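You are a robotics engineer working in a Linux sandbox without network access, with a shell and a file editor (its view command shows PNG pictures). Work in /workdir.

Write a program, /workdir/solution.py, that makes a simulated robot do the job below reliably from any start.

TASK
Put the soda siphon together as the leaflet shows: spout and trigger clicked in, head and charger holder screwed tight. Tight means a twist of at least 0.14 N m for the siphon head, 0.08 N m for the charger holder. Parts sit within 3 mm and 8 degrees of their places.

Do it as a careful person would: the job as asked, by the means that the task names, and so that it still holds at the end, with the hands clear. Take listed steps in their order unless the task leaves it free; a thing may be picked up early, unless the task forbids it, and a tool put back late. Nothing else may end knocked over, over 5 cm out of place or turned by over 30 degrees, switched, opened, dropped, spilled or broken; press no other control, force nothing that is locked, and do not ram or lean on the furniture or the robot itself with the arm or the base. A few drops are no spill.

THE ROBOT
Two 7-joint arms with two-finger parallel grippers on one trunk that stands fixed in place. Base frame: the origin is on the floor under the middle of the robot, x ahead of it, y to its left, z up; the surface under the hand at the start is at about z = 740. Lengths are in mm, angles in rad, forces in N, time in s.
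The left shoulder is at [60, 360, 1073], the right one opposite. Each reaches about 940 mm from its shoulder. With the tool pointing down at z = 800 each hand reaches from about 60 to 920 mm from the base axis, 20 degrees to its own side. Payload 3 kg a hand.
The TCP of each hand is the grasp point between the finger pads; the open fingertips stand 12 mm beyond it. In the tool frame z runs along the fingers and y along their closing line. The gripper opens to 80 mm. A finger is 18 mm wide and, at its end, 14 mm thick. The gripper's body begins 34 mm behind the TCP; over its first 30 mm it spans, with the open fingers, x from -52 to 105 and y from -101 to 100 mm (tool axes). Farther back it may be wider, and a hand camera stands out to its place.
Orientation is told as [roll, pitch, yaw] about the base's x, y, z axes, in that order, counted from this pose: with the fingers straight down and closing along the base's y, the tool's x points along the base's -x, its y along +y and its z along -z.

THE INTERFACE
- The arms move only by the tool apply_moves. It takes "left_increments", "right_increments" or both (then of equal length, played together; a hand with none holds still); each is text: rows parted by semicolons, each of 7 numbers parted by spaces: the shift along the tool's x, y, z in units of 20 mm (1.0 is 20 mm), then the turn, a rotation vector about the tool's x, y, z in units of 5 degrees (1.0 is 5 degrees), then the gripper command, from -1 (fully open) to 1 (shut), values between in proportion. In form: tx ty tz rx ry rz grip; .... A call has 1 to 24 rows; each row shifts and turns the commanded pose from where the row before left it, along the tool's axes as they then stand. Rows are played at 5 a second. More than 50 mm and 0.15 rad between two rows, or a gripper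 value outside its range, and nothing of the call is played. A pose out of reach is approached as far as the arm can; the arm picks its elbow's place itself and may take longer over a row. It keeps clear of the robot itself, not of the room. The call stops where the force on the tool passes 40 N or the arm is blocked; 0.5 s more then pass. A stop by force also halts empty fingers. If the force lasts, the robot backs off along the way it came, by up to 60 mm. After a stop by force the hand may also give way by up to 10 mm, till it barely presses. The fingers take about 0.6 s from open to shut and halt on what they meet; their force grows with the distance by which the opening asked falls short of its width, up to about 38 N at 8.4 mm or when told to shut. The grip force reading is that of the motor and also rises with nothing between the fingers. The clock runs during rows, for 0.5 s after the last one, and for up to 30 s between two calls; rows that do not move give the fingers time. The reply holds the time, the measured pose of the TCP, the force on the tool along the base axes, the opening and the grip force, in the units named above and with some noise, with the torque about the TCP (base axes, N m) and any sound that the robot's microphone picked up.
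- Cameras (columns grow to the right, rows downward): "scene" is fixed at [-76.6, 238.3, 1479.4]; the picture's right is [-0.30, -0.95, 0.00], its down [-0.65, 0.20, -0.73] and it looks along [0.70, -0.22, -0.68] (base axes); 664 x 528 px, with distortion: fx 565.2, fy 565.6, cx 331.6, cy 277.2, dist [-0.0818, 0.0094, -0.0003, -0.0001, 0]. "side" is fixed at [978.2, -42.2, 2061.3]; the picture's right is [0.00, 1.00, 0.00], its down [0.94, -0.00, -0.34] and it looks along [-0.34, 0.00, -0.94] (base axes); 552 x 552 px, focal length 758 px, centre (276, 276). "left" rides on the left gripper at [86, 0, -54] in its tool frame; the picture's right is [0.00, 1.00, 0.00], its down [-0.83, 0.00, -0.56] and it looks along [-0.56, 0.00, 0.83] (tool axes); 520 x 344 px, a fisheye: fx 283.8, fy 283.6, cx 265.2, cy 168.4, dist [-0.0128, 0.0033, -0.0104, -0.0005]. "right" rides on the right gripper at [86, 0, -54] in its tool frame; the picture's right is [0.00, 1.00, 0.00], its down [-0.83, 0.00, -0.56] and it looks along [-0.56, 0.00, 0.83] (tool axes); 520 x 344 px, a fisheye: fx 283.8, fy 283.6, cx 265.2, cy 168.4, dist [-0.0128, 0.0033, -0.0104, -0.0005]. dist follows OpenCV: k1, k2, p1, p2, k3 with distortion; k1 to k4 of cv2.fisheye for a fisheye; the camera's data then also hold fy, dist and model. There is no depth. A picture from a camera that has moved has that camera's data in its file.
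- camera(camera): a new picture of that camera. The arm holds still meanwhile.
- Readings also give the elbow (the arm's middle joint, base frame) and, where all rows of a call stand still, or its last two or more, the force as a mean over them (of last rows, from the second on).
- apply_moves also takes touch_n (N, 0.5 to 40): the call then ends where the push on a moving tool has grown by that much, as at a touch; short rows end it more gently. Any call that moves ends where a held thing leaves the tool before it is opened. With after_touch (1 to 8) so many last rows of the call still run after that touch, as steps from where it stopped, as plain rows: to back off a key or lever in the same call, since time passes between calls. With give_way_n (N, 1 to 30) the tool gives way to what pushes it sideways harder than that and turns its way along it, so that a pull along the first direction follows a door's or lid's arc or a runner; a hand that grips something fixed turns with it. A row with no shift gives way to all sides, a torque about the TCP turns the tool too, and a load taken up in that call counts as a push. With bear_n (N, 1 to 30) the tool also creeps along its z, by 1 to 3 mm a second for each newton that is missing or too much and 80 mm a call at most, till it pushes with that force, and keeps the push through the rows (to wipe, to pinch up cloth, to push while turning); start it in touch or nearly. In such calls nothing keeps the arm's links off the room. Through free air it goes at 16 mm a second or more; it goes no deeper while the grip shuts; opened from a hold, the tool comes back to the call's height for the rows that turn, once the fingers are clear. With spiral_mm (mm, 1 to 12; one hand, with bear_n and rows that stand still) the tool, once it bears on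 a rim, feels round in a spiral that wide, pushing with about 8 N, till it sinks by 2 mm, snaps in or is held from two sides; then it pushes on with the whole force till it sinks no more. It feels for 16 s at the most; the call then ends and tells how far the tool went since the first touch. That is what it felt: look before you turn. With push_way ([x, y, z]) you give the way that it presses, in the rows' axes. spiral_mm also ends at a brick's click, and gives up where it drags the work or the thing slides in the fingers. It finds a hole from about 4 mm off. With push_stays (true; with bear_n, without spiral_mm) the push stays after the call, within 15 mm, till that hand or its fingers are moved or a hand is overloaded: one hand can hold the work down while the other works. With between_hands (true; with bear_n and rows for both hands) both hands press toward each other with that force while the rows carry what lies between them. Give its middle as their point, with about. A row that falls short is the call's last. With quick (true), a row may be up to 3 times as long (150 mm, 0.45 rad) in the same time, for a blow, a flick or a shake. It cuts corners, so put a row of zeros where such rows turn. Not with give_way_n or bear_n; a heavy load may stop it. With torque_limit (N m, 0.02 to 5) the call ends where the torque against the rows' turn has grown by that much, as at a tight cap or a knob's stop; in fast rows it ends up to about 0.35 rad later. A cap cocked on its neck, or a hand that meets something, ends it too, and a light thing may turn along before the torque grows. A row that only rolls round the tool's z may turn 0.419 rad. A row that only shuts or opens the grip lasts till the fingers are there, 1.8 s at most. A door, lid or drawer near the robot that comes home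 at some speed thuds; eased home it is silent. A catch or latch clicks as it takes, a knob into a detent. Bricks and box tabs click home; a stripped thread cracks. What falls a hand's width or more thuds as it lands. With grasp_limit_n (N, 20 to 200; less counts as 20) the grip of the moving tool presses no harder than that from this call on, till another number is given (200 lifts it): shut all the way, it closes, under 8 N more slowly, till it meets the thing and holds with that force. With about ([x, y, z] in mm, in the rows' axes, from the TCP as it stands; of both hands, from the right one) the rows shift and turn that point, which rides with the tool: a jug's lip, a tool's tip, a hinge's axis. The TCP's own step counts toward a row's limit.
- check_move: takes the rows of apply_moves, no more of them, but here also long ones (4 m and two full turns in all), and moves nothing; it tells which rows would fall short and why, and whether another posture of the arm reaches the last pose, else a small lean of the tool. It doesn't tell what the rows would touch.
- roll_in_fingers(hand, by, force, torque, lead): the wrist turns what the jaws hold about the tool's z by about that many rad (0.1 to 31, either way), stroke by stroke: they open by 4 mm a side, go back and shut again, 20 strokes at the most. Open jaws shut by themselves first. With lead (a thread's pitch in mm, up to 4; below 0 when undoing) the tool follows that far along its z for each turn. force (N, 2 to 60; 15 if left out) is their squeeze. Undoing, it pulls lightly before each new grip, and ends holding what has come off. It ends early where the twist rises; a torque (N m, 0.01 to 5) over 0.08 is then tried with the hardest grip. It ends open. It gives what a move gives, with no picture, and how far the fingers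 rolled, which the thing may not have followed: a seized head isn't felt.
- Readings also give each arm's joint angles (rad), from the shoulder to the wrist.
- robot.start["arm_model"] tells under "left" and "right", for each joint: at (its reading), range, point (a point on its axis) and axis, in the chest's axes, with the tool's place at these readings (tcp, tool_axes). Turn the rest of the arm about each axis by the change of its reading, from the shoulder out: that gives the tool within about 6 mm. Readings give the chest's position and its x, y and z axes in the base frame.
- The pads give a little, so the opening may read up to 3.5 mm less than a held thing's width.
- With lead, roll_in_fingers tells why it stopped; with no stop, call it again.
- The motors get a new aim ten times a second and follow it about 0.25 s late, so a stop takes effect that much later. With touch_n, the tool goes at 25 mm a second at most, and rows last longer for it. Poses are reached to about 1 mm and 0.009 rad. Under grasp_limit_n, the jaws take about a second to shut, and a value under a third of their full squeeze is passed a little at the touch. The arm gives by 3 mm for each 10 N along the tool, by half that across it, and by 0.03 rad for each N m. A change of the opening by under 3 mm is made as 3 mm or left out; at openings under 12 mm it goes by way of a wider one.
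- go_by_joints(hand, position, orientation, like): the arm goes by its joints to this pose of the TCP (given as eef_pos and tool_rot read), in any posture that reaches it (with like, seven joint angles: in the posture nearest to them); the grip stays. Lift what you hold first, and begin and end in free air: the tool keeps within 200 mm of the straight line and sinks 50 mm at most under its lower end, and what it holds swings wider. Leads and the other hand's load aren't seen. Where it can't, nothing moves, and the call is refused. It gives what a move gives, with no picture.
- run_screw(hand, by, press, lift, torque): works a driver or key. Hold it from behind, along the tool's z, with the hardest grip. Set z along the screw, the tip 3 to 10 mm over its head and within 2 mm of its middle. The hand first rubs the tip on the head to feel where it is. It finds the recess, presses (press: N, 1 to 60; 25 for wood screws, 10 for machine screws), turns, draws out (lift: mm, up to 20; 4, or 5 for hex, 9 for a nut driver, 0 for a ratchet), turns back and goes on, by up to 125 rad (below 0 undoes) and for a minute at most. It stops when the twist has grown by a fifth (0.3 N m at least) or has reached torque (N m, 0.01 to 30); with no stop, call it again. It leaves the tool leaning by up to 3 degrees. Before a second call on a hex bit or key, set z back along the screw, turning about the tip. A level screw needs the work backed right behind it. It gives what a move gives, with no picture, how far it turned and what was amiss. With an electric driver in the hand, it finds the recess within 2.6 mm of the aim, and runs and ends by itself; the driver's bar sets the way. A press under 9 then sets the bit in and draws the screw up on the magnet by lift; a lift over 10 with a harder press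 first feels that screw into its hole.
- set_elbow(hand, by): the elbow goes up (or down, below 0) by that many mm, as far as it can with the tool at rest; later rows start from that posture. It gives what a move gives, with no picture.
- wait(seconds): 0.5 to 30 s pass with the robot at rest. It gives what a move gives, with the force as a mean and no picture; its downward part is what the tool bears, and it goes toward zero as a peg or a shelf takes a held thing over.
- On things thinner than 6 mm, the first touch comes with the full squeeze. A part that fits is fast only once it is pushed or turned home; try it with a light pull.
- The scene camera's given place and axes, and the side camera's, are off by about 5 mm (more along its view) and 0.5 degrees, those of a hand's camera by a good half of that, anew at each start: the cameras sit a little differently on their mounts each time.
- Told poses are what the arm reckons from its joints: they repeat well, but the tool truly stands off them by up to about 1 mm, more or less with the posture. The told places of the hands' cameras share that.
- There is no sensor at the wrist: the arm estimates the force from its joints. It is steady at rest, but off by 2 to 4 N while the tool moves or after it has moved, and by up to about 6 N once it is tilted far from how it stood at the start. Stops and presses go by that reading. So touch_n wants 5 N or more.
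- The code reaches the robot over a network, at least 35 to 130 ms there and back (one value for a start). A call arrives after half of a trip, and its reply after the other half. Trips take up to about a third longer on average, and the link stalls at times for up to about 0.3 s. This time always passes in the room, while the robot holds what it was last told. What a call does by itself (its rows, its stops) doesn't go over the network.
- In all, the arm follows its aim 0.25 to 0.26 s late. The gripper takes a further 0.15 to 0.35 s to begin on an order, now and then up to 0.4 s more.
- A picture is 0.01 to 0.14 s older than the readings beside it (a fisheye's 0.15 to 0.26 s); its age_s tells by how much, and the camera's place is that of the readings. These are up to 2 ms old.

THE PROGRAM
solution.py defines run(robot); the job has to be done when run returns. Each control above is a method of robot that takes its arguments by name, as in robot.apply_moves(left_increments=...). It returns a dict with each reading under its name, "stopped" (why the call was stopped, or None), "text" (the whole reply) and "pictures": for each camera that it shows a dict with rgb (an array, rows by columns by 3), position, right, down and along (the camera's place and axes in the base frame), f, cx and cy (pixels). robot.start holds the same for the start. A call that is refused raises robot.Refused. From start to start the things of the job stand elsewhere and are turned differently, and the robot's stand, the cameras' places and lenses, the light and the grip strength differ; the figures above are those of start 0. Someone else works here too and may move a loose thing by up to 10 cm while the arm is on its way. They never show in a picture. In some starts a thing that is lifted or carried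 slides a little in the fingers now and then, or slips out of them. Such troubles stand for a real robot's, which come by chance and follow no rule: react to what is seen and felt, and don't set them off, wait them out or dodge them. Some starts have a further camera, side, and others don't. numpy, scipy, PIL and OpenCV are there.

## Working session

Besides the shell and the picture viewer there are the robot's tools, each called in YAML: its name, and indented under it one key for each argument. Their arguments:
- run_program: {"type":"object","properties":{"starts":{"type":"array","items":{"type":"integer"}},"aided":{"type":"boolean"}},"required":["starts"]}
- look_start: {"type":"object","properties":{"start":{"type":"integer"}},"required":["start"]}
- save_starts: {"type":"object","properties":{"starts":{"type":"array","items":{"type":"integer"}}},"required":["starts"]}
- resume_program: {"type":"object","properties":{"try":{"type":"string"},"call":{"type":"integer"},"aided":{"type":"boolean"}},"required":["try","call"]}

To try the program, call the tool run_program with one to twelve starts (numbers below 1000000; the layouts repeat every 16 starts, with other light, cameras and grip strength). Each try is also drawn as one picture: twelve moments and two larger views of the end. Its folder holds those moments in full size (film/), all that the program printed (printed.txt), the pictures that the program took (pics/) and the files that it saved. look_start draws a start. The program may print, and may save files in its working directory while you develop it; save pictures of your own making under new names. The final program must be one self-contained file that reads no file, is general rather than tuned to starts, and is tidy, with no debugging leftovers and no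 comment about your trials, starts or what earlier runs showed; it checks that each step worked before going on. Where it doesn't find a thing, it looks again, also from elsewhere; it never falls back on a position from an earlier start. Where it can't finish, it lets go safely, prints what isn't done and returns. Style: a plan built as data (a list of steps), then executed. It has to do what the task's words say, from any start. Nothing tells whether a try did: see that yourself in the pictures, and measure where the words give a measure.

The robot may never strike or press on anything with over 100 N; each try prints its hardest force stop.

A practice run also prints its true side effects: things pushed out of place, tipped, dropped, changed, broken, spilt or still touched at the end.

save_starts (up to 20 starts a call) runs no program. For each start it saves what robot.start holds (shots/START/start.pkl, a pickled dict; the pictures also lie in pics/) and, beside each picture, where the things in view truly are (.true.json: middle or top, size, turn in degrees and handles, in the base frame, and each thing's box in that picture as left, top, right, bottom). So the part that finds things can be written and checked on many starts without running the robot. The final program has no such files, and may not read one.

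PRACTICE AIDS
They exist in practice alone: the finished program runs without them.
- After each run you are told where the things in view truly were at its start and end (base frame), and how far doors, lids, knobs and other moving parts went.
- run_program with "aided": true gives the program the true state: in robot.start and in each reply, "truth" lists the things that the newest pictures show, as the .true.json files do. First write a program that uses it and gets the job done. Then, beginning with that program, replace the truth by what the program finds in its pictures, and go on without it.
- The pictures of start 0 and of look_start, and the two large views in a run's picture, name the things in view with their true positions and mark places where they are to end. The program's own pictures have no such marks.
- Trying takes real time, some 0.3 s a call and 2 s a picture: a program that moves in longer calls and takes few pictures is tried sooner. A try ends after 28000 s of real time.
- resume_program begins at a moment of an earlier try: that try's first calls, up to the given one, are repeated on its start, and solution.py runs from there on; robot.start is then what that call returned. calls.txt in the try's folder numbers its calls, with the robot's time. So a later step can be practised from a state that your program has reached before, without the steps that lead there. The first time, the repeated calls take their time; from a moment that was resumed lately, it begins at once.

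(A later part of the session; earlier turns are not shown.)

```bash
cd /workdir && cat src/g_pilot.py
```

```text
# ---------------------------------------------------------------- what stands where, and ways round it

FAR = 25.0
HEADROOM = 335.0
TABLE_GUESS = 740.0
TABLE_REACH, WELL_INSIDE, MOST_ASTRAY = 860.0, 170.0, 300.0


def gap_to(solids, balls, far=FAR):
    """The room between some solids and each set of balls, up to a far one."""
    flat = balls.reshape(-1, 4)
    gaps = np.full(len(flat), float(far))
    x, y, z, radius = np.ascontiguousarray(flat.T)
    for solid in solids:
        middle, extent = solid.frame[:3, 3], np.abs(solid.frame[:3, :3]) @ solid.half + far
        near = np.flatnonzero(z - radius < middle[2] + extent[2])
        near = near[(np.abs(x[near] - middle[0]) - radius[near] < extent[0])
                    & (np.abs(y[near] - middle[1]) - radius[near] < extent[1])]
        gaps[near] = np.minimum(gaps[near], solid.distance(flat[near, :3]) - radius[near])
    return gaps.reshape(balls.shape[:-1]).min(-1)


def clear_of(solids, frames, balls, least):
    """Which of many frames keep the balls that ride on them clear of some solids; a few balls weed most out."""
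    keep = np.arange(len(frames))
    for stride in (41, 7, 1):
        keep = keep[gap_to(solids, carry_balls(frames[keep], balls[::stride]), max(least, 0) + 1) > least]
    return keep


def ball_solids(balls):
    return [Solid(pose(ball[:3]), (ball[3],) * 3, True) for ball in balls]


@dataclass
class Scene:
    """What is known of the things on the table."""
    table: float = TABLE_GUESS
    places: dict = field(default_factory=dict)
    away: set = field(default_factory=set)  # held or lost: their places are only where they were last
    siphon: list = field(default_factory=lambda: ["bottle"])
    clutter: list = field(default_factory=list)
    margin: float = 5.0  # kept round the clutter
    decoys: list = field(default_factory=list)
    ground: np.ndarray = None  # where the things were found, and so where there is table

    def knows(self, name):
        return name in self.places and name not in self.away

    def group(self, name):
        return self.siphon if name in self.siphon else [name]

    def note(self, name, place):
        """Notes a thing's place; what is joined with it goes along."""
        if name in self.places:
            change = place @ inverse(self.places[name])
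            self.places.update({other: change @ self.places[other] for other in self.group(name)})
        self.places[name] = place
        self.away.discard(name)

    def join(self, name, place):
        self.note(name, place)
        self.siphon.append(name)

    def lose(self, name, place):
        self.places[name] = place
        self.away.add(name)

    def doubt(self, name):
        """Notes that a thing may not be where it was taken to be."""
        self.away.add(name)
        self.decoys.append((name, self.places[name][:3, 3]))

    def home(self, name):
        return self.places[JOINTS[name].host] @ JOINTS[name].home

    def once_joined(self, name):
        """The scene as it will be with one more part in the siphon."""
        return replace(self, places=self.places | {name: self.home(name)}, away=self.away - {name},
                       siphon=self.siphon + [name])

    def hulls(self, names):
        return [solid.moved(self.places[name]) for name in names if self.knows(name) for solid in SHAPES[name].hull]

    def cores(self, names):
        return [solid.moved(self.places[name]) for name in names if self.knows(name) for solid in SHAPES[name].core]

    def solids(self, without=()):
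        return [solid.grown(self.margin) for solid in self.clutter] + self.hulls(set(self.places) - set(without))

    def blockers(self, name):
        """The big things that may hide a thing from a camera."""
        others = {"bottle", "block", "head"} - set(self.group(name))
        return self.clutter[:1] + [solid for solid in self.cores(others) if min(solid.half) > 5]

    def on_block(self, name, place):
        """Whether a part lies over the drying block's plate."""
        if name in ("block", "bottle") or not self.knows("block"):
            return False
        points = carry(inverse(self.places["block"]) @ place, SHAPES[name].points)
        return bool(np.all(np.abs(points[:, :2]) < SHAPES["block"].size[:2] / 2 + 2, 1).any())

    def has_room(self, name, balls, without=()):
        """Whether a thing could fill some balls, for all else that is known."""
        others = set(self.places) - {*without, *self.group(name)}
        return name == "block" or gap_to(self.clutter[1:] + self.hulls(others), balls) > -3

    def may_be_at(self, name, place):
        """Whether the place is near the other things, has room, and has not been doubted twice."""
        doubts = sum(name == other and norm(place[:3, 3] - spot) < 8 for other, spot in self.decoys)
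        balls = carry_balls([place], SHAPES[name].balls)[0]
        near = self.ground is None or depth_among(self.ground, place[:3, 3]) > -MOST_ASTRAY
        return (doubts < 2 and near and gap_to(self.clutter[:1], balls) > -5
                and self.has_room(name, balls, ["block"] * (name == "tube")))


@dataclass
class Route:
    """Poses from free air down to a goal, with the posture at the first."""
    hand: str
    poses: np.ndarray
    joints: np.ndarray
    index: int
    merit: float


def best_route(routes):
    return max(routes, key=lambda route: route.merit, default=None)


def rider(opening, load=None):
    """Balls round a hand and its load; those of the hand's body keep some more distance."""
    balls = [HAND_BALLS + [0, 0, 0, 3], finger_balls(opening)]
    if load:
        balls.append(carry_balls([load.seat], SHAPES[load.name].balls)[0])
    return np.vstack(balls)


def hand_solids(tool, opening):
    return [solid.moved(tool) for solid in HAND_BODY + finger_solids(opening)]


class Pilot:
    """Plans and makes the arms' ways through free air."""

    def __init__(self, body, scene):
        self.body, self.scene = body, scene
        self.loads = dict.fromkeys(HANDS)
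        self.parked = dict.fromkeys(HANDS, False)
        self.exits = {}  # poses by way of which hands have to leave where they are
        self.goals = {}  # the pose that each hand set out for last
        self.mishaps = []  # hands and their goals when something went wrong

    def imagining(self, scene):
        """A pilot that plans for another scene."""
        pilot = copy.copy(self)
        pilot.scene = scene
        return pilot

    def holder(self):
        """The hand that holds a part, if any does."""
        return next((hand for hand, load in self.loads.items() if load), None)

    def dread(self, hand, tools):
        """A cost for each pose, by how often something went wrong at about that pose."""
        costs = np.zeros(tools.shape[:-2])
        for place in (place for other, place in self.mishaps if other == hand):
            alike = np.einsum("...ab,ab->...", tools[..., :3, :3], place[:3, :3]) > 2.8
            costs += 4 * (alike & (norm(tools[..., :3, 3] - place[:3, 3]) < 30))
        return costs

    def brink(self, points):
        """How near some points are to where a falling part would be lost: 1 at that border, 0 well inside it."""
        table = np.vstack([self.scene.ground] + [solid.balls(30)[:, :3] for solid in self.scene.clutter[:1]])
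        reach = np.min([norm((points - arm.shoulder)[..., :2]) for arm in self.body.arms.values()], 0)
        return np.maximum(1 - np.minimum(depth_among(table, points), TABLE_REACH - reach) / WELL_INSIDE, 0)

    def held_place(self, hand):
        return self.body.tool(hand) @ self.loads[hand].seat

    def hand_solids(self, hand):
        return hand_solids(self.body.tool(hand), self.body.opening(hand))

    def arm_solids(self, hand):
        """A whole arm as it stands."""
        load = self.loads[hand]
        held = [solid.moved(self.held_place(hand)) for solid in SHAPES[load.name].hull] if load else []
        return self.hand_solids(hand) + held + ball_solids(self.body.arms[hand].balls(self.body.joints(hand))[0])

    def lift_needed(self, tools, balls):
        """How far the poses have to rise until all that rides on them is well above everything on the table."""
        top = max([self.scene.table + HEADROOM] + [self.scene.places[name][2, 3] + SHAPES[name].size[2] + 70
                                                   for name in self.scene.siphon[1:]])
        return np.maximum(top - lowest(tools, balls), 0)

    def routes(self, hand, ways, balls, solids, costs=0.0, least=1.0, high_balls=None):
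        """The usable ones of some ways (each a few poses), best first; each starts in free air."""
        if len(ways) == 0:
            return []
        ways, arm, solids = np.asarray(ways), self.body.arms[hand], solids + [self.body.arms[OTHER[hand]].foot]
        gates = raised(ways[:, 0], self.lift_needed(ways[:, 0], balls if high_balls is None else high_balls))
        ways = np.concatenate([arm.within_reach(gates)[:, None], ways], 1)
        gaps, margins, joints = np.full(len(ways), FAR), np.ones(len(ways)), np.zeros((len(ways), 7))
        left = np.flatnonzero((arm.stretch(ways.reshape(-1, 4, 4)).reshape(len(ways), -1) < FULL_STRETCH).all(1))
        for stage in range(ways.shape[1] - 1, -1, -1):
            for share in {0: (0,), 1: np.linspace(0, 0.9, 9) ** 1.5}.get(stage, (0, 0.12, 0.3, 0.6)):
                riding = carry_balls(ways[left, stage], balls)
                riding[..., :3] += share * (ways[left, stage - 1] - ways[left, stage])[:, None, :3, 3]
                gaps[left] = np.minimum(gaps[left], gap_to(solids, riding))
                left = left[(gaps[left] > least) & ((riding[..., 2] - riding[..., 3]).min(1) > self.scene.table + 0.5)]
            if len(left) == 0:
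                return []
            joints[left], ok = arm.solve(ways[left, stage], None if stage == ways.shape[1] - 1 else joints[left])
            margins[left] = np.minimum(margins[left], arm.margin(joints[left]))
            links = arm.balls(joints[left]) + [0, 0, 0, 5]
            gaps[left] = np.minimum(gaps[left], gap_to(solids, links))
            left = left[ok & (margins[left] > 0.04) & (gaps[left] > least)
                        & ((links[..., 2] - links[..., 3]).min(1) > self.scene.table)]
        merit = (2 * np.log(np.clip(gaps, 0.1, 15) / 15) + 2 * np.log(np.clip(margins, 0.01, 0.4) / 0.4)
                 - self.dread(hand, ways).max(1) - costs)
        return [Route(hand, ways[k], joints[k], k, merit[k]) for k in sorted(left, key=lambda k: -merit[k])]

    def check_load(self, hand):
        load = self.loads[hand]
        if load and self.body.opening(hand) < 2:
            self.scene.lose(load.name, self.held_place(hand))
            self.loads[hand] = None
            raise Trouble(f"the {load.name} slipped out of the {hand} hand")

    def arrive(self, hand, stopped):
        """Checks the load after a move, and hands on why the move was stopped."""
        self.parked[hand] = False
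        if stopped and self.loads[hand]:
            self.body.call("wait", seconds=2.0 if "left the tool" in stopped else 0.8)
        self.check_load(hand)
        return stopped

    def feel(self, hand, targets, step, touch):
        """Goes slowly through the targets; tells whether it met something."""
        return bool(self.arrive(hand, self.body.follow(hand, targets, step, touch_n=touch)))

    def move(self, hand, targets, step=25.0, **options):
        if stopped := self.arrive(hand, self.body.follow(hand, targets, step, **options)):
            raise Trouble(f"the {hand} hand was stopped: {stopped}")

    def aim(self, hand, point, target):
        """Brings a point of the tool's frame to a target, making up for what the arm falls short."""
        for _ in range(3):
            miss = target - carry(self.body.tool(hand), point)
            if norm(miss[:2]) < 0.6 and abs(miss[2]) < 1:
                break
            self.move(hand, [pose(miss - unit(miss) * min(norm(miss) / 2, 0.5)) @ self.body.tool(hand)])

    def ease(self, hand):
        """Takes back a downward push."""
        for _ in range(3):
            if (push := self.body.force(hand)[2]) < 5:
                break
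            self.move(hand, [raised(self.body.tool(hand), 0.35 * push)], 4)

    def draw_in(self, hand):
        """Carries a part away from the brink, as far as there is room, before it is taken higher."""
        balls = rider(self.body.opening(hand), self.loads[hand])
        solids = self.scene.solids() + [solid.grown(8) for solid in self.scene.hulls(self.scene.siphon)]
        steps = np.array([length * heading(way) + height * Z for length in (50, 110, 170)
                          for way in range(0, 360, 30) for height in (25, 90, 170)])
        for _ in range(3):
            here = self.body.tool(hand)
            costs = 12 * (self.brink(here[:3, 3] + steps) - self.brink(here[:3, 3])) + norm(steps) / 100
            ways = [[pose(share * step) @ here for share in np.linspace(1, 0.06, 8)] for step in steps[costs < 0]]
            routes = self.routes(hand, ways, balls, solids, costs[costs < 0], 4)
            if not routes or routes[0].merit < 0:
                break
            self.move(hand, [routes[0].poses[1]], 15)

    def rise(self, hand):
        if hand in self.exits:
            self.move(hand, [self.exits.pop(hand)])
        here = self.body.tool(hand)[None]
        lift = self.lift_needed(here, rider(self.body.opening(hand), self.loads[hand]))[0]
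        if lift > 5:
            self.move(hand, self.body.arms[hand].within_reach([raised(here[0], lift * k / 3) for k in (1, 2, 3)]), 30)

    def swing(self, hand, target, joints, splits=1):
        """Goes through free air to a pose in a posture; in two halves, if the whole way is refused."""
        self.rise(hand)
        try:
            stopped = self.body.swing(hand, target, joints)
        except Refusal:
            if not splits:
                raise
            arm, halfway = self.body.arms[hand], (self.body.joints(hand) + joints) / 2
            tools = arm.tools(halfway)
            tools = arm.within_reach(raised(tools, self.lift_needed(tools, rider(WIDEST, self.loads[hand]))))
            self.swing(hand, tools[0], arm.solve(tools, halfway)[0][0], splits - 1)
            self.swing(hand, target, joints, splits - 1)
            return
        if self.arrive(hand, stopped):
            raise Trouble(f"the {hand} arm was stopped: {stopped}")

    def park(self, hand):
        if not self.parked[hand]:
            arm = self.body.arms[hand]
            target = pose(arm.shoulder + [240, np.sign(arm.shoulder[1]) * 160, 180], TOOL_DOWN)
            self.swing(hand, target, arm.solve([target])[0][0], 2)
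            self.parked[hand] = True

    def enter(self, route, stages=1):
        """Swings to the route's start and goes down its first stages."""
        self.goals[route.hand] = route.poses[-1]
        self.swing(route.hand, route.poses[0], route.joints)
        self.move(route.hand, route.poses[1:1 + stages])
        if norm((self.body.tool(route.hand) - route.poses[stages])[:3, 3]) > 12:
            raise Trouble(f"the {route.hand} arm falls short")

    def back_off(self, hand, distance=55.0):
        self.move(hand, [self.body.tool(hand) @ shift(z=-distance)], 15)
```

```bash
cd /workdir && cat src/i_porter.py
```

```text
# ---------------------------------------------------------------- grips, and getting a part into the right one

HOVER = 65.0
HANDOVER_COST, DETOUR_COST = 6.0, 22.0


@cache
def usual_grips(name):
    """All grips at the part's pinches with which a hand fits round it."""
    found, kinds = [], itertools.count()
    for pinch in PINCHES[name]:
        balls = np.vstack([HAND_BALLS, finger_balls(pinch.width + CLEARANCE) - [0, 0, 20, 0],
                           *(finger_balls(pinch.width + 2) + [error, 0, 0, 0] for error in (-2, 2))])
        sides = (1,) if name in ROUND else (1, -1)
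        for (rank, (x, z)), side, tilt in itertools.product(enumerate(pinch.pads), sides, range(-180, 180, 15)):
            axes = axes_zy(X if pinch.line[2] else -Z, side * pinch.line)
            frame = pose(pinch.point, axes) @ turn(Y, tilt) @ shift(-x, 0, -z)
            if gap_to(SHAPES[name].hull, carry_balls([frame], balls))[0] > 0:
                kind, final = next(kinds), abs(tilt) <= pinch.lean
                found += [Grip(turn(Z, spin) @ frame, pinch.width, kind, 0.5 * rank + final * abs(tilt) / 20, final)
                          for spin in (range(0, 360, 15) if name in ROUND else [0])]
    return found


def squeeze(balls, tools):
    """For each tool: where between its fingers some balls lie, how wide they are, and whether they would be held."""
    x, y, z, radius = np.moveaxis(carry_balls(inverse(tools), balls), -1, 0)
    between_pads = (np.abs(x) < 8) & (np.abs(z) < 10)
    near_fingers = (np.abs(x) < 9.5 + radius) & (z < FINGERTIP + 1 + radius)
    contacts, held, rows = [], True, np.arange(len(tools))
    for side in (-1, 1):
        first = np.where(between_pads, side * y + radius, -np.inf).argmax(1)
        reach = np.where(near_fingers, side * y + radius, -WIDEST).max(1)
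        contacts.append(np.array([x[rows, first], side * reach, z[rows, first]]))
        held &= between_pads[rows, first] & (reach - (side * y + radius)[rows, first] < 3)
    dx, width, dz = contacts[1] - contacts[0]
    opposed = (np.hypot(dx, dz) < 2 + 0.25 * width) & (np.abs(contacts)[:, 0].max(0) < 6)
    turns_along = width < 16
    return contacts[0][1] + width / 2, width, held & (opposed | turns_along)


def random_tools(point, most_roll, random, count):
    """Poses at a point, turned any way and leaning, but with the closing line nearly level."""
    tools = np.tile(pose(point), (count, 1, 1))
    angles = random.uniform((0, -55, -most_roll), (360, 55, most_roll), (count, 3))
    tools[:, :3, :3] = TOOL_DOWN @ Rotation.from_euler("ZYX", angles, degrees=True).as_matrix()
    return tools


def random_shoves(name, place, steps, solids, random, count=10000):
    """Poses from which a fingertip of the open hand pushes a part by one of some steps, each with its step."""
    balls, hand, fingers = carry_balls([place], SHAPES[name].balls)[0], rider(WIDEST), finger_balls(WIDEST)
    hull, steps = [solid.moved(place) for solid in SHAPES[name].hull], random.choice(steps, count)
    tools = random_tools(np.zeros(3), 25, random, count)
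    tips = random.choice([(0, side * (WIDEST / 2 + 7), FINGERTIP) for side in (-1, 1)], count)
    tools[:, :3, 3] = (random.choice(balls[:, :3], count) - np.einsum("nab,nb->na", tools[:, :3, :3], tips)
                       - random.uniform(12, 36, (count, 1)) * unit(steps))
    tools = raised(tools, (balls[:, 2] - balls[:, 3]).min() + 3 - lowest(tools, fingers))
    keep = clear_of(solids, tools, hand, 0.5)
    keep = keep[clear_of(solids, shifted(tools[keep], steps[keep]), hand, 0.5)]
    keep = keep[clear_of(hull, tools[keep], np.vstack([hand, fingers - [0, 0, 20, 0]]), 2.5)]
    keep = keep[gap_to(hull, carry_balls(shifted(tools[keep], 12 * unit(steps[keep])), fingers), 0) < -3]
    return zip(tools[keep], steps[keep])


def random_holds(balls, arms, random, count=50000):
    """Poses within reach in which the fingers would hold some balls, and the widths that they would meet."""
    tools = random_tools(balls[:, :3].mean(0), 8, random, count)
    in_reach = np.min([arm.stretch(tools) for arm in arms], 0) < FULL_STRETCH + 25
    tools = random.choice(tools[in_reach], count) if in_reach.any() else tools
    pads = random.uniform((-8, 0, 3), (8, 0, 10), (count, 3))
    tools[:, :3, 3] = random.choice(balls[:, :3], count) - np.einsum("nab,nb->na", tools[:, :3, :3], pads)
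    tips = tools[:, 2, 3] + FINGERTIP * tools[:, 2, 2] - 8 * np.abs(tools[:, 2, 0]) - 20 * np.abs(tools[:, 2, 1])
    tools = tools[tips > (balls[:, 2] - balls[:, 3]).min() + 1]
    tools = tools[np.min([arm.stretch(tools) for arm in arms], 0) < FULL_STRETCH][:170000 // len(balls)]
    middles, widths, held = squeeze(balls, tools)
    tools[:, :3, 3] += middles[:, None] * tools[:, :3, 1]
    return tools[held], widths[held]


def makeshift_grips(name, place, arms):
    """Grips at random spots, good only for moving a part that no usual grip gets at."""
    random, balls, found = np.random.default_rng(0), carry_balls([place], SHAPES[name].balls)[0], []
    for _ in range(12):
        tools, widths = random_holds(balls, arms, random)
        thick = np.flatnonzero(widths > 0.85 * min(pinch.width for pinch in PINCHES[name]))[:250]
        tools, widths = inverse(place) @ tools[thick], 4 * np.ceil(widths[thick] / 4)
        for width in np.unique(widths[widths < WIDEST]):
            alike = tools[widths == width]
            gaps = gap_to(SHAPES[name].hull, carry_balls(alike, rider(min(width + CLEARANCE, WIDEST))), 2)
            found += [Grip(tool, width, cost=2 + width / 8, firm=False) for tool in alike[gaps > 1]]
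    return found


@dataclass
class Pick:
    """A way to take a part up, rated together with all that has to follow."""
    route: Route = None
    grip: Grip = None
    merit: float = -np.inf


class Prospects:
    """Rates the grips on one part by how well it can be put in from them, as things stand."""

    def __init__(self, pilot, name):
        self.pilot, self.scene, self.name = pilot, pilot.scene, name
        self.ways, self.merits = {}, {}

    def floors(self, tools, width):
        """For tools that hold the part at its place: how far above it the fingers or the part itself stop."""
        joint, solids = JOINTS[self.name], self.scene.hulls(self.scene.siphon)
        fingers = carry_balls(tools, np.vstack([finger_balls(width), finger_balls(width + CLEARANCE)]))
        floors = np.full(len(tools), np.nan)
        for height in np.arange(joint.rest, joint.loose + 0.1, 0.5):
            left = np.flatnonzero(np.isnan(floors))
            floors[left[gap_to(solids, fingers[left] + [0, 0, height, 0], 1) > 0.45]] = height
        return floors

    def way_in(self, hand, grip):
        """The best route on which a hand can put the part in with a grip."""
        name, home = self.name, self.scene.home(self.name)
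        homes = np.array([home @ turn(Z, spin) for spin in ([0] if name in SOCKETS else range(0, 360, 15))])
        floors = self.floors(homes @ grip.pose, grip.width)
        if not (usable := np.isfinite(floors)).any():
            return None
        tools, floors = homes[usable] @ grip.pose, floors[usable]
        # The head's sockets are to lie across the way to the farther shoulder, within both arms' reach.
        farther = max((home[:3, 3] - arm.shoulder for arm in self.pilot.body.arms.values()), key=norm)
        costs = 4 * np.abs(homes[usable, :3, 0] @ unit(farther)) * (name == "head") * (norm(farther) > 650)
        ways = np.stack([raised(tools, JOINTS[name].clear + 22), raised(tools, floors)], 1)
        return best_route(self.pilot.routes(hand, ways, rider(grip.span), self.scene.solids([name]), costs, 0.4,
                                            rider(grip.span, Load(name, grip))))

    def worth(self, hand, grip):
        if (hand, grip.kind) not in self.ways:
            self.ways[hand, grip.kind] = self.way_in(hand, grip) if grip.final else None
        return route.merit if (route := self.ways[hand, grip.kind]) else -np.inf

    def takeover(self, giver, given, least):
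        """The best grip with which the other hand can take the part over, if its merit is more than the least."""
        choice = [grip for grip in usual_grips(self.name) if grip.final]
        balls = rider(choice[0].span)
        balls = np.vstack([balls, balls - [0, 0, 30, 0], finger_balls(choice[0].width)])
        solids = hand_solids(given.pose, given.width) + hand_solids(given.pose, given.span)[len(HAND_BODY):]
        gaps = gap_to(solids, carry_balls([grip.pose for grip in choice], balls), 6)
        bounds = [(2 * np.log(gap / 6) - grip.cost - HANDOVER_COST, grip)
                  for grip, gap in zip(choice, gaps) if gap > 2]
        taken = None
        for bound, grip in sorted(bounds, key=lambda pair: -pair[0]):
            if bound > least and (merit := bound + self.worth(OTHER[giver], grip)) > least:
                taken, least = grip, merit
        return taken, least

    def sequel(self, hand, grip, least=-np.inf):
        """What best follows a grip: the other hand's grip if it is to take over, and the merit."""
        merit = max(self.worth(hand, grip), least)
        return self.takeover(hand, grip, merit) if grip.firm and merit < -HANDOVER_COST else (None, merit)

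    def ways_to(self, hand, place, grips):
        """Routes to the part at a place, each with its grip."""
        grips = [grip for grip in grips if (up := place[2, :3] @ grip.pose[:3, :3])[2] < -0.6 and abs(up[1]) < 0.45]
        for width in {grip.width for grip in grips}:
            choice = [grip for grip in grips if grip.width == width]
            tools = place @ np.array([grip.pose for grip in choice])
            ways = np.stack([tools @ shift(z=-HOVER), tools], 1)
            costs = np.degrees(np.arccos(np.minimum(-tools[:, 2, 2], 1))) / 20 + 8 * np.abs(tools[:, 2, 1])
            for route in self.pilot.routes(hand, ways, rider(choice[0].span), self.scene.solids([self.name]),
                                           costs + [grip.cost for grip in choice], 0.5):
                yield route, choice[route.index]

    def best_pick(self, place, grips):
        best = Pick()
        hopes = [Pick(route, grip, route.merit - HANDOVER_COST * (not grip.final))
                 for hand in HANDS for route, grip in self.ways_to(hand, place, grips)]
        for hope in sorted(hopes, key=lambda hope: -hope.merit):
            if hope.merit > best.merit:
                if (key := (hope.route.hand, hope.grip.kind)) not in self.merits:
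                    self.merits[key] = self.sequel(hope.route.hand, hope.grip, -DETOUR_COST)[1]
                if hope.route.merit + self.merits[key] > best.merit:
                    best = replace(hope, merit=hope.route.merit + self.merits[key])
        return best


class Porter:
    """Takes parts up, passes them from hand to hand and sets them down."""

    def __init__(self, scout):
        self.scout, self.pilot, self.body, self.scene = scout, scout.pilot, scout.body, scout.scene

    def any_pick(self, name):
        """The safest way to take a part up only to move it; close by the clutter if there is no other."""
        place = self.scene.places[name]
        grips = usual_grips(name) + makeshift_grips(name, place, self.body.arms.values())
        for scene in (self.scene, replace(self.scene, margin=-5)):
            prospects = Prospects(self.pilot.imagining(scene), name)
            if ways := [way for hand in HANDS for way in prospects.ways_to(hand, place, grips)]:
                return Pick(*max(ways, key=lambda way: way[0].merit))
        return Pick()

    def plan_pick(self, prospects):
        name = prospects.name
        pick = prospects.best_pick(self.scene.places[name], usual_grips(name))
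        return self.any_pick(name) if pick.merit < -DETOUR_COST else pick

    def shut(self, hand, grip, hard):
        """Shuts the fingers; tells whether they have met something of the grip's width."""
        self.body.jaws(hand, 0, grasp_limit_n=HARDEST if hard else GENTLE)
        return max(2, grip.firm * (grip.width - 4.5)) < self.body.opening(hand) < grip.width + 3

    def reach_to(self, hand, target):
        """Brings open fingers round a part, along their own direction."""
        near = target @ shift(z=-18)
        met = self.pilot.feel(hand, [near], 10, 10)
        if not met:
            self.pilot.aim(hand, (0, 0, 0), near[:3, 3])
            met = self.pilot.feel(hand, [target], 3, 7)
        if norm(self.body.tool(hand)[:3, 3] - target[:3, 3]) > (2.5 if met else 5):
            self.pilot.back_off(hand, 40)
            raise Trouble(f"the {hand} hand {'met something' if met else 'fell short'} on its way to a grip")

    def take(self, name, pick):
        hand, grip = pick.route.hand, pick.grip
        self.pilot.park(OTHER[hand])
        self.body.asked[hand] = grip.span
        self.pilot.enter(pick.route)
        target = self.scout.confirm(name, hand) @ grip.pose
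        self.reach_to(hand, target)
        if not self.shut(hand, grip, name in SOCKETS):
            self.body.jaws(hand, grip.span + 6)
            self.pilot.back_off(hand)
            raise Trouble(f"the {hand} hand missed the {name}")
        self.pilot.loads[hand] = Load(name, grip)
        self.scene.away.add(name)
        self.pilot.move(hand, [raised(target, 45)], 10)
        self.pilot.draw_in(hand)

    def let_go(self, hand):
        load, place = self.pilot.loads[hand], self.pilot.held_place(hand)
        self.pilot.loads[hand] = None
        self.scene.lose(load.name, place)
        self.body.jaws(hand, self.body.opening(hand) + CLEARANCE + 2)
        self.pilot.back_off(hand)

    def meeting(self, giver, taken):
        """The poses and postures in which one hand holds a part out and the other stands ready for it."""
        arms, taker, side = self.body.arms, OTHER[giver], np.sign(self.body.arms[giver].shoulder[1])
        spots = lattice((470, -200, 450), (530, 200, 450), 20) + self.scene.table * Z
        parts = np.tile(pose(spots[(self.pilot.brink(spots) + norm(spots[:, :2]) / 400).argmin()]), (3000, 1, 1))
        parts[:, :3, :3] = Rotation.random(len(parts), np.random.default_rng(1)).as_matrix()
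        gives, takes = parts @ self.pilot.loads[giver].grip.pose, parts @ taken.pose
        keep = ((side * gives[:, 1, 2] < -0.3) & (side * takes[:, 1, 2] > 0.3)
                & (np.maximum(gives[:, 2, 2], takes[:, 2, 2]) < 0.2))
        if not keep.any():
            raise Trouble("the hands cannot meet")
        gives, takes = gives[keep], takes[keep]
        readies = takes @ shift(z=-130)
        (give_joints, ok_a), (ready_joints, ok_b) = arms[giver].solve(gives), arms[taker].solve(readies)
        take_joints, ok_c = arms[taker].solve(takes, ready_joints)
        margins = np.min([arms[giver].margin(give_joints), arms[taker].margin(ready_joints),
                          arms[taker].margin(take_joints)], 0)
        merit = (np.minimum(margins, 0.5) - 0.3 * np.abs(gives[:, 2, 2] - takes[:, 2, 2])
                 - 0.2 * (np.abs(gives[:, 0, 2]) + np.abs(takes[:, 0, 2]))
                 - self.pilot.dread(giver, gives) - self.pilot.dread(taker, readies))
        for k in sorted(np.flatnonzero(ok_a & ok_b & ok_c & (margins > 0.15)), key=lambda k: -merit[k]):
            giving, taking = arms[giver].balls(give_joints[k])[0], arms[taker].balls(take_joints[k])[0]
            if min(gap_to(ball_solids(giving), taking), gap_to(self.scene.solids(), np.vstack([giving, taking]))) > 20:
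                return gives[k], give_joints[k], readies[k], ready_joints[k]
        raise Trouble("the hands cannot meet")

    def hand_over(self, giver, taken):
        taker, load = OTHER[giver], self.pilot.loads[giver]
        give, give_joints, ready, ready_joints = self.meeting(giver, taken)
        self.pilot.goals = {giver: give, taker: ready}
        self.pilot.park(taker)
        self.pilot.swing(giver, give, give_joints)
        self.pilot.swing(taker, ready, ready_joints)
        self.pilot.exits[taker] = ready
        self.body.asked[taker] = taken.span
        self.pilot.move(taker, [ready @ shift(z=130 - HOVER)])
        self.scout.follow_load(giver, self.scout.both_look(giver))
        target = self.pilot.held_place(giver) @ taken.pose
        if gap_to(self.pilot.hand_solids(giver), carry_balls([target], rider(taken.span))[0]) < 0.5:
            raise Trouble(f"the {load.name} leaves no room for the {taker} hand")
        self.reach_to(taker, target)
        if not self.shut(taker, taken, load.name in SOCKETS):
            self.body.jaws(taker, taken.span)
            raise Trouble(f"the {taker} hand missed the {load.name}")
        del self.pilot.exits[taker]
        self.pilot.loads.update({taker: Load(load.name, taken), giver: None})
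        self.body.jaws(giver, load.grip.span)
        self.pilot.back_off(giver, 110)
        self.pilot.park(giver)

    def room_at(self, spots, without=()):
        """How far some spots on the table are from other things, and how handy they are."""
        low, high = (np.min([solid.distance(spots + height * Z) for solid in self.scene.solids(without)], 0)
                     for height in (5, 110))
        reach = np.max([norm((spots - arm.shoulder)[:, :2]) for arm in self.body.arms.values()], 0)
        return low, (np.minimum(low, 70) + 0.5 * np.minimum(high, 130) - 0.25 * np.maximum(reach - 720, 0)
                     - 50 * self.pilot.brink(spots) ** 2)

    def plan_shove(self, name):
        """A route on which a fingertip comes down beside a part and pushes it toward more room."""
        place, pilot = self.scene.places[name], self.pilot.imagining(replace(self.scene, margin=0))
        solids, random = pilot.scene.solids([name]), np.random.default_rng(len(self.scene.decoys))
        steps = np.array([length * heading(way) for length in (35, 60, 90) for way in range(0, 360, 10)])
        for share in (0.2, 0.5, 1):
            steps = steps[clear_of(solids, shifted(place, share * steps), SHAPES[name].balls, -2)]
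        table = box((-2000, -2000, 0), (2000, 2000, self.scene.table))
        shoves = (shove for _ in range(80 if len(steps) else 0)
                  for shove in random_shoves(name, place, steps, [table] + solids, random))
        if not (shoves := list(itertools.islice(shoves, 400))):
            return None
        tools, steps = map(np.array, zip(*shoves))
        above = tools @ shift(z=-HOVER)
        ways = np.stack([above, tools, shifted(tools, steps / 2), shifted(tools, steps), shifted(above, steps)], 1)
        spot = carry(place, SHAPES[name].middle) * (1, 1, 0) + self.scene.table * Z
        costs = 3 * tools[:, 2, 2] - self.room_at(spot + steps, [name])[1] / 8
        return best_route(route for hand in HANDS
                          for route in pilot.routes(hand, ways, rider(WIDEST), solids, costs, 0.5))

    def shove(self, name):
        """Pushes a part that no grip gets at out of its corner."""
        if not (route := self.plan_shove(name)):
            self.scene.doubt(name)
            raise Trouble(f"no hand can get at the {name}")
        hand, (above, start, _, end) = route.hand, route.poses[1:5]
        self.pilot.park(OTHER[hand])
        self.body.asked[hand] = WIDEST
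        self.pilot.enter(route)
        self.scout.confirm(name, hand)
        self.reach_to(hand, start)
        self.scene.doubt(name)
        self.pilot.feel(hand, [end], 4, 8)
        self.pilot.move(hand, [self.body.tool(hand) @ shift(z=-HOVER), above], 15)

    def free_spots(self):
        """Places among the things, and so on the table, with room round them; the handiest first."""
        ground = self.scene.ground[:, :2]
        spots = lattice(ground.min(0), ground.max(0), 12)
        spots = spots[depth_among(ground, spots) > 0]
        spots = np.column_stack([spots, np.full(len(spots), self.scene.table)])
        (low, merit), chosen = self.room_at(spots), []
        for k in np.argsort(-merit):
            if low[k] > 25 and all(norm(spots[k] - other) > 40 for other in chosen):
                chosen.append(spots[k])
        return chosen

    @staticmethod
    def stance(load, balls):
        """The tool's pose that stands a part on the plane z = 0, in the rest that suits its grip best."""
        stances = []
        for rank, ups in enumerate((USUAL_RESTS[load.name], SPARE_RESTS[load.name], [Z])):
            for up, spin in itertools.product(ups, range(0, 360, 15) if load.name in ROUND else [0]):
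                tool = SHAPES[load.name].resting(up) @ turn(Z, spin) @ load.grip.pose
                lift = 1 - lowest(tool[None], balls)[0]
                cost = 4 * rank + lift + tool[2, 2] + 100 * max(tool[2, 2] + 0.6, 0)
                stances.append((cost, raised(tool, lift)))
        return min(stances, key=lambda stance: stance[0])[1]

    def ways_down(self, hand, least):
        """Routes on which a hand can set its part down with the least room round it; the handiest places first."""
        load = self.pilot.loads[hand]
        balls = rider(load.grip.span + 2, load)
        stance = self.stance(load, balls)
        for spot in self.free_spots():
            tools = np.array([pose(spot) @ turn(Z, yaw) @ stance for yaw in range(0, 360, 30)])
            ways = np.stack([raised(tools, 30), tools], 1)
            yield from self.pilot.routes(hand, ways, balls, self.scene.solids(), least=least)[:6]

    def way_back(self, hand):
        """The route on which a hand can put its part back where it lay."""
        load = self.pilot.loads[hand]
        tool = raised(self.scene.places[load.name] @ load.grip.pose, 1)
        solids = replace(self.scene, margin=-5).solids()
        return best_route(self.pilot.routes(hand, [[raised(tool, 30), tool]], rider(load.grip.span), solids, least=0))

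    def plan_drop(self, hand, prospects):
        """A route to a free place at which the hand's part can be taken up well again, else back to its old one."""
        load, options = self.pilot.loads[hand], []
        for route in itertools.islice(self.ways_down(hand, 4), 48):
            pick = prospects.best_pick(route.poses[-1] @ load.seat, usual_grips(load.name))
            options.append(replace(route, merit=route.merit + max(pick.merit, -50)))
            if options[-1].merit > -HANDOVER_COST - 4 - 0.25 * len(options):
                break
        if not (route := best_route(options) or next(self.ways_down(hand, 0.5), None) or self.way_back(hand)):
            raise Trouble(f"there is no place to set the {load.name} down")
        return route

    def set_down(self, hand, prospects=None):
        name = self.pilot.loads[hand].name
        route = self.plan_drop(hand, prospects or Prospects(self.pilot, name))
        self.pilot.park(OTHER[hand])
        self.pilot.enter(route)
        self.pilot.feel(hand, [raised(route.poses[-1], -2)], 3, 6)
        self.let_go(hand)
        self.scout.need(name)

    def fetch(self, name):
        """Gets a part into a grip in which it can be put in; gives the route on which it is."""
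        for _ in range(9):
            prospects, hand = Prospects(self.pilot, name), self.pilot.holder()
            if not hand:
                self.scout.need(name)
                if (pick := self.plan_pick(prospects)).route:
                    self.take(name, pick)
                else:
                    self.shove(name)
                continue
            grip = self.pilot.loads[hand].grip
            taken, merit = prospects.sequel(hand, grip)
            if taken:
                self.hand_over(hand, taken)
            elif np.isfinite(merit):
                return prospects.ways[hand, grip.kind]
            else:
                self.set_down(hand, prospects)
        raise Trouble(f"the {name} cannot be brought into a good grip")

    def make_handy(self, name):
        """Moves a part to a better place if it would be hard to get at once the head is on."""
        later = Prospects(self.pilot.imagining(self.scene.once_joined("head")), name)
        if not self.pilot.holder():
            self.scout.need(name)
            handy = later.best_pick(self.scene.places[name], usual_grips(name)).merit > -DETOUR_COST
            if handy or not (pick := self.any_pick(name)).route:
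                return
            self.take(name, pick)
        self.set_down(self.pilot.holder(), later)
```

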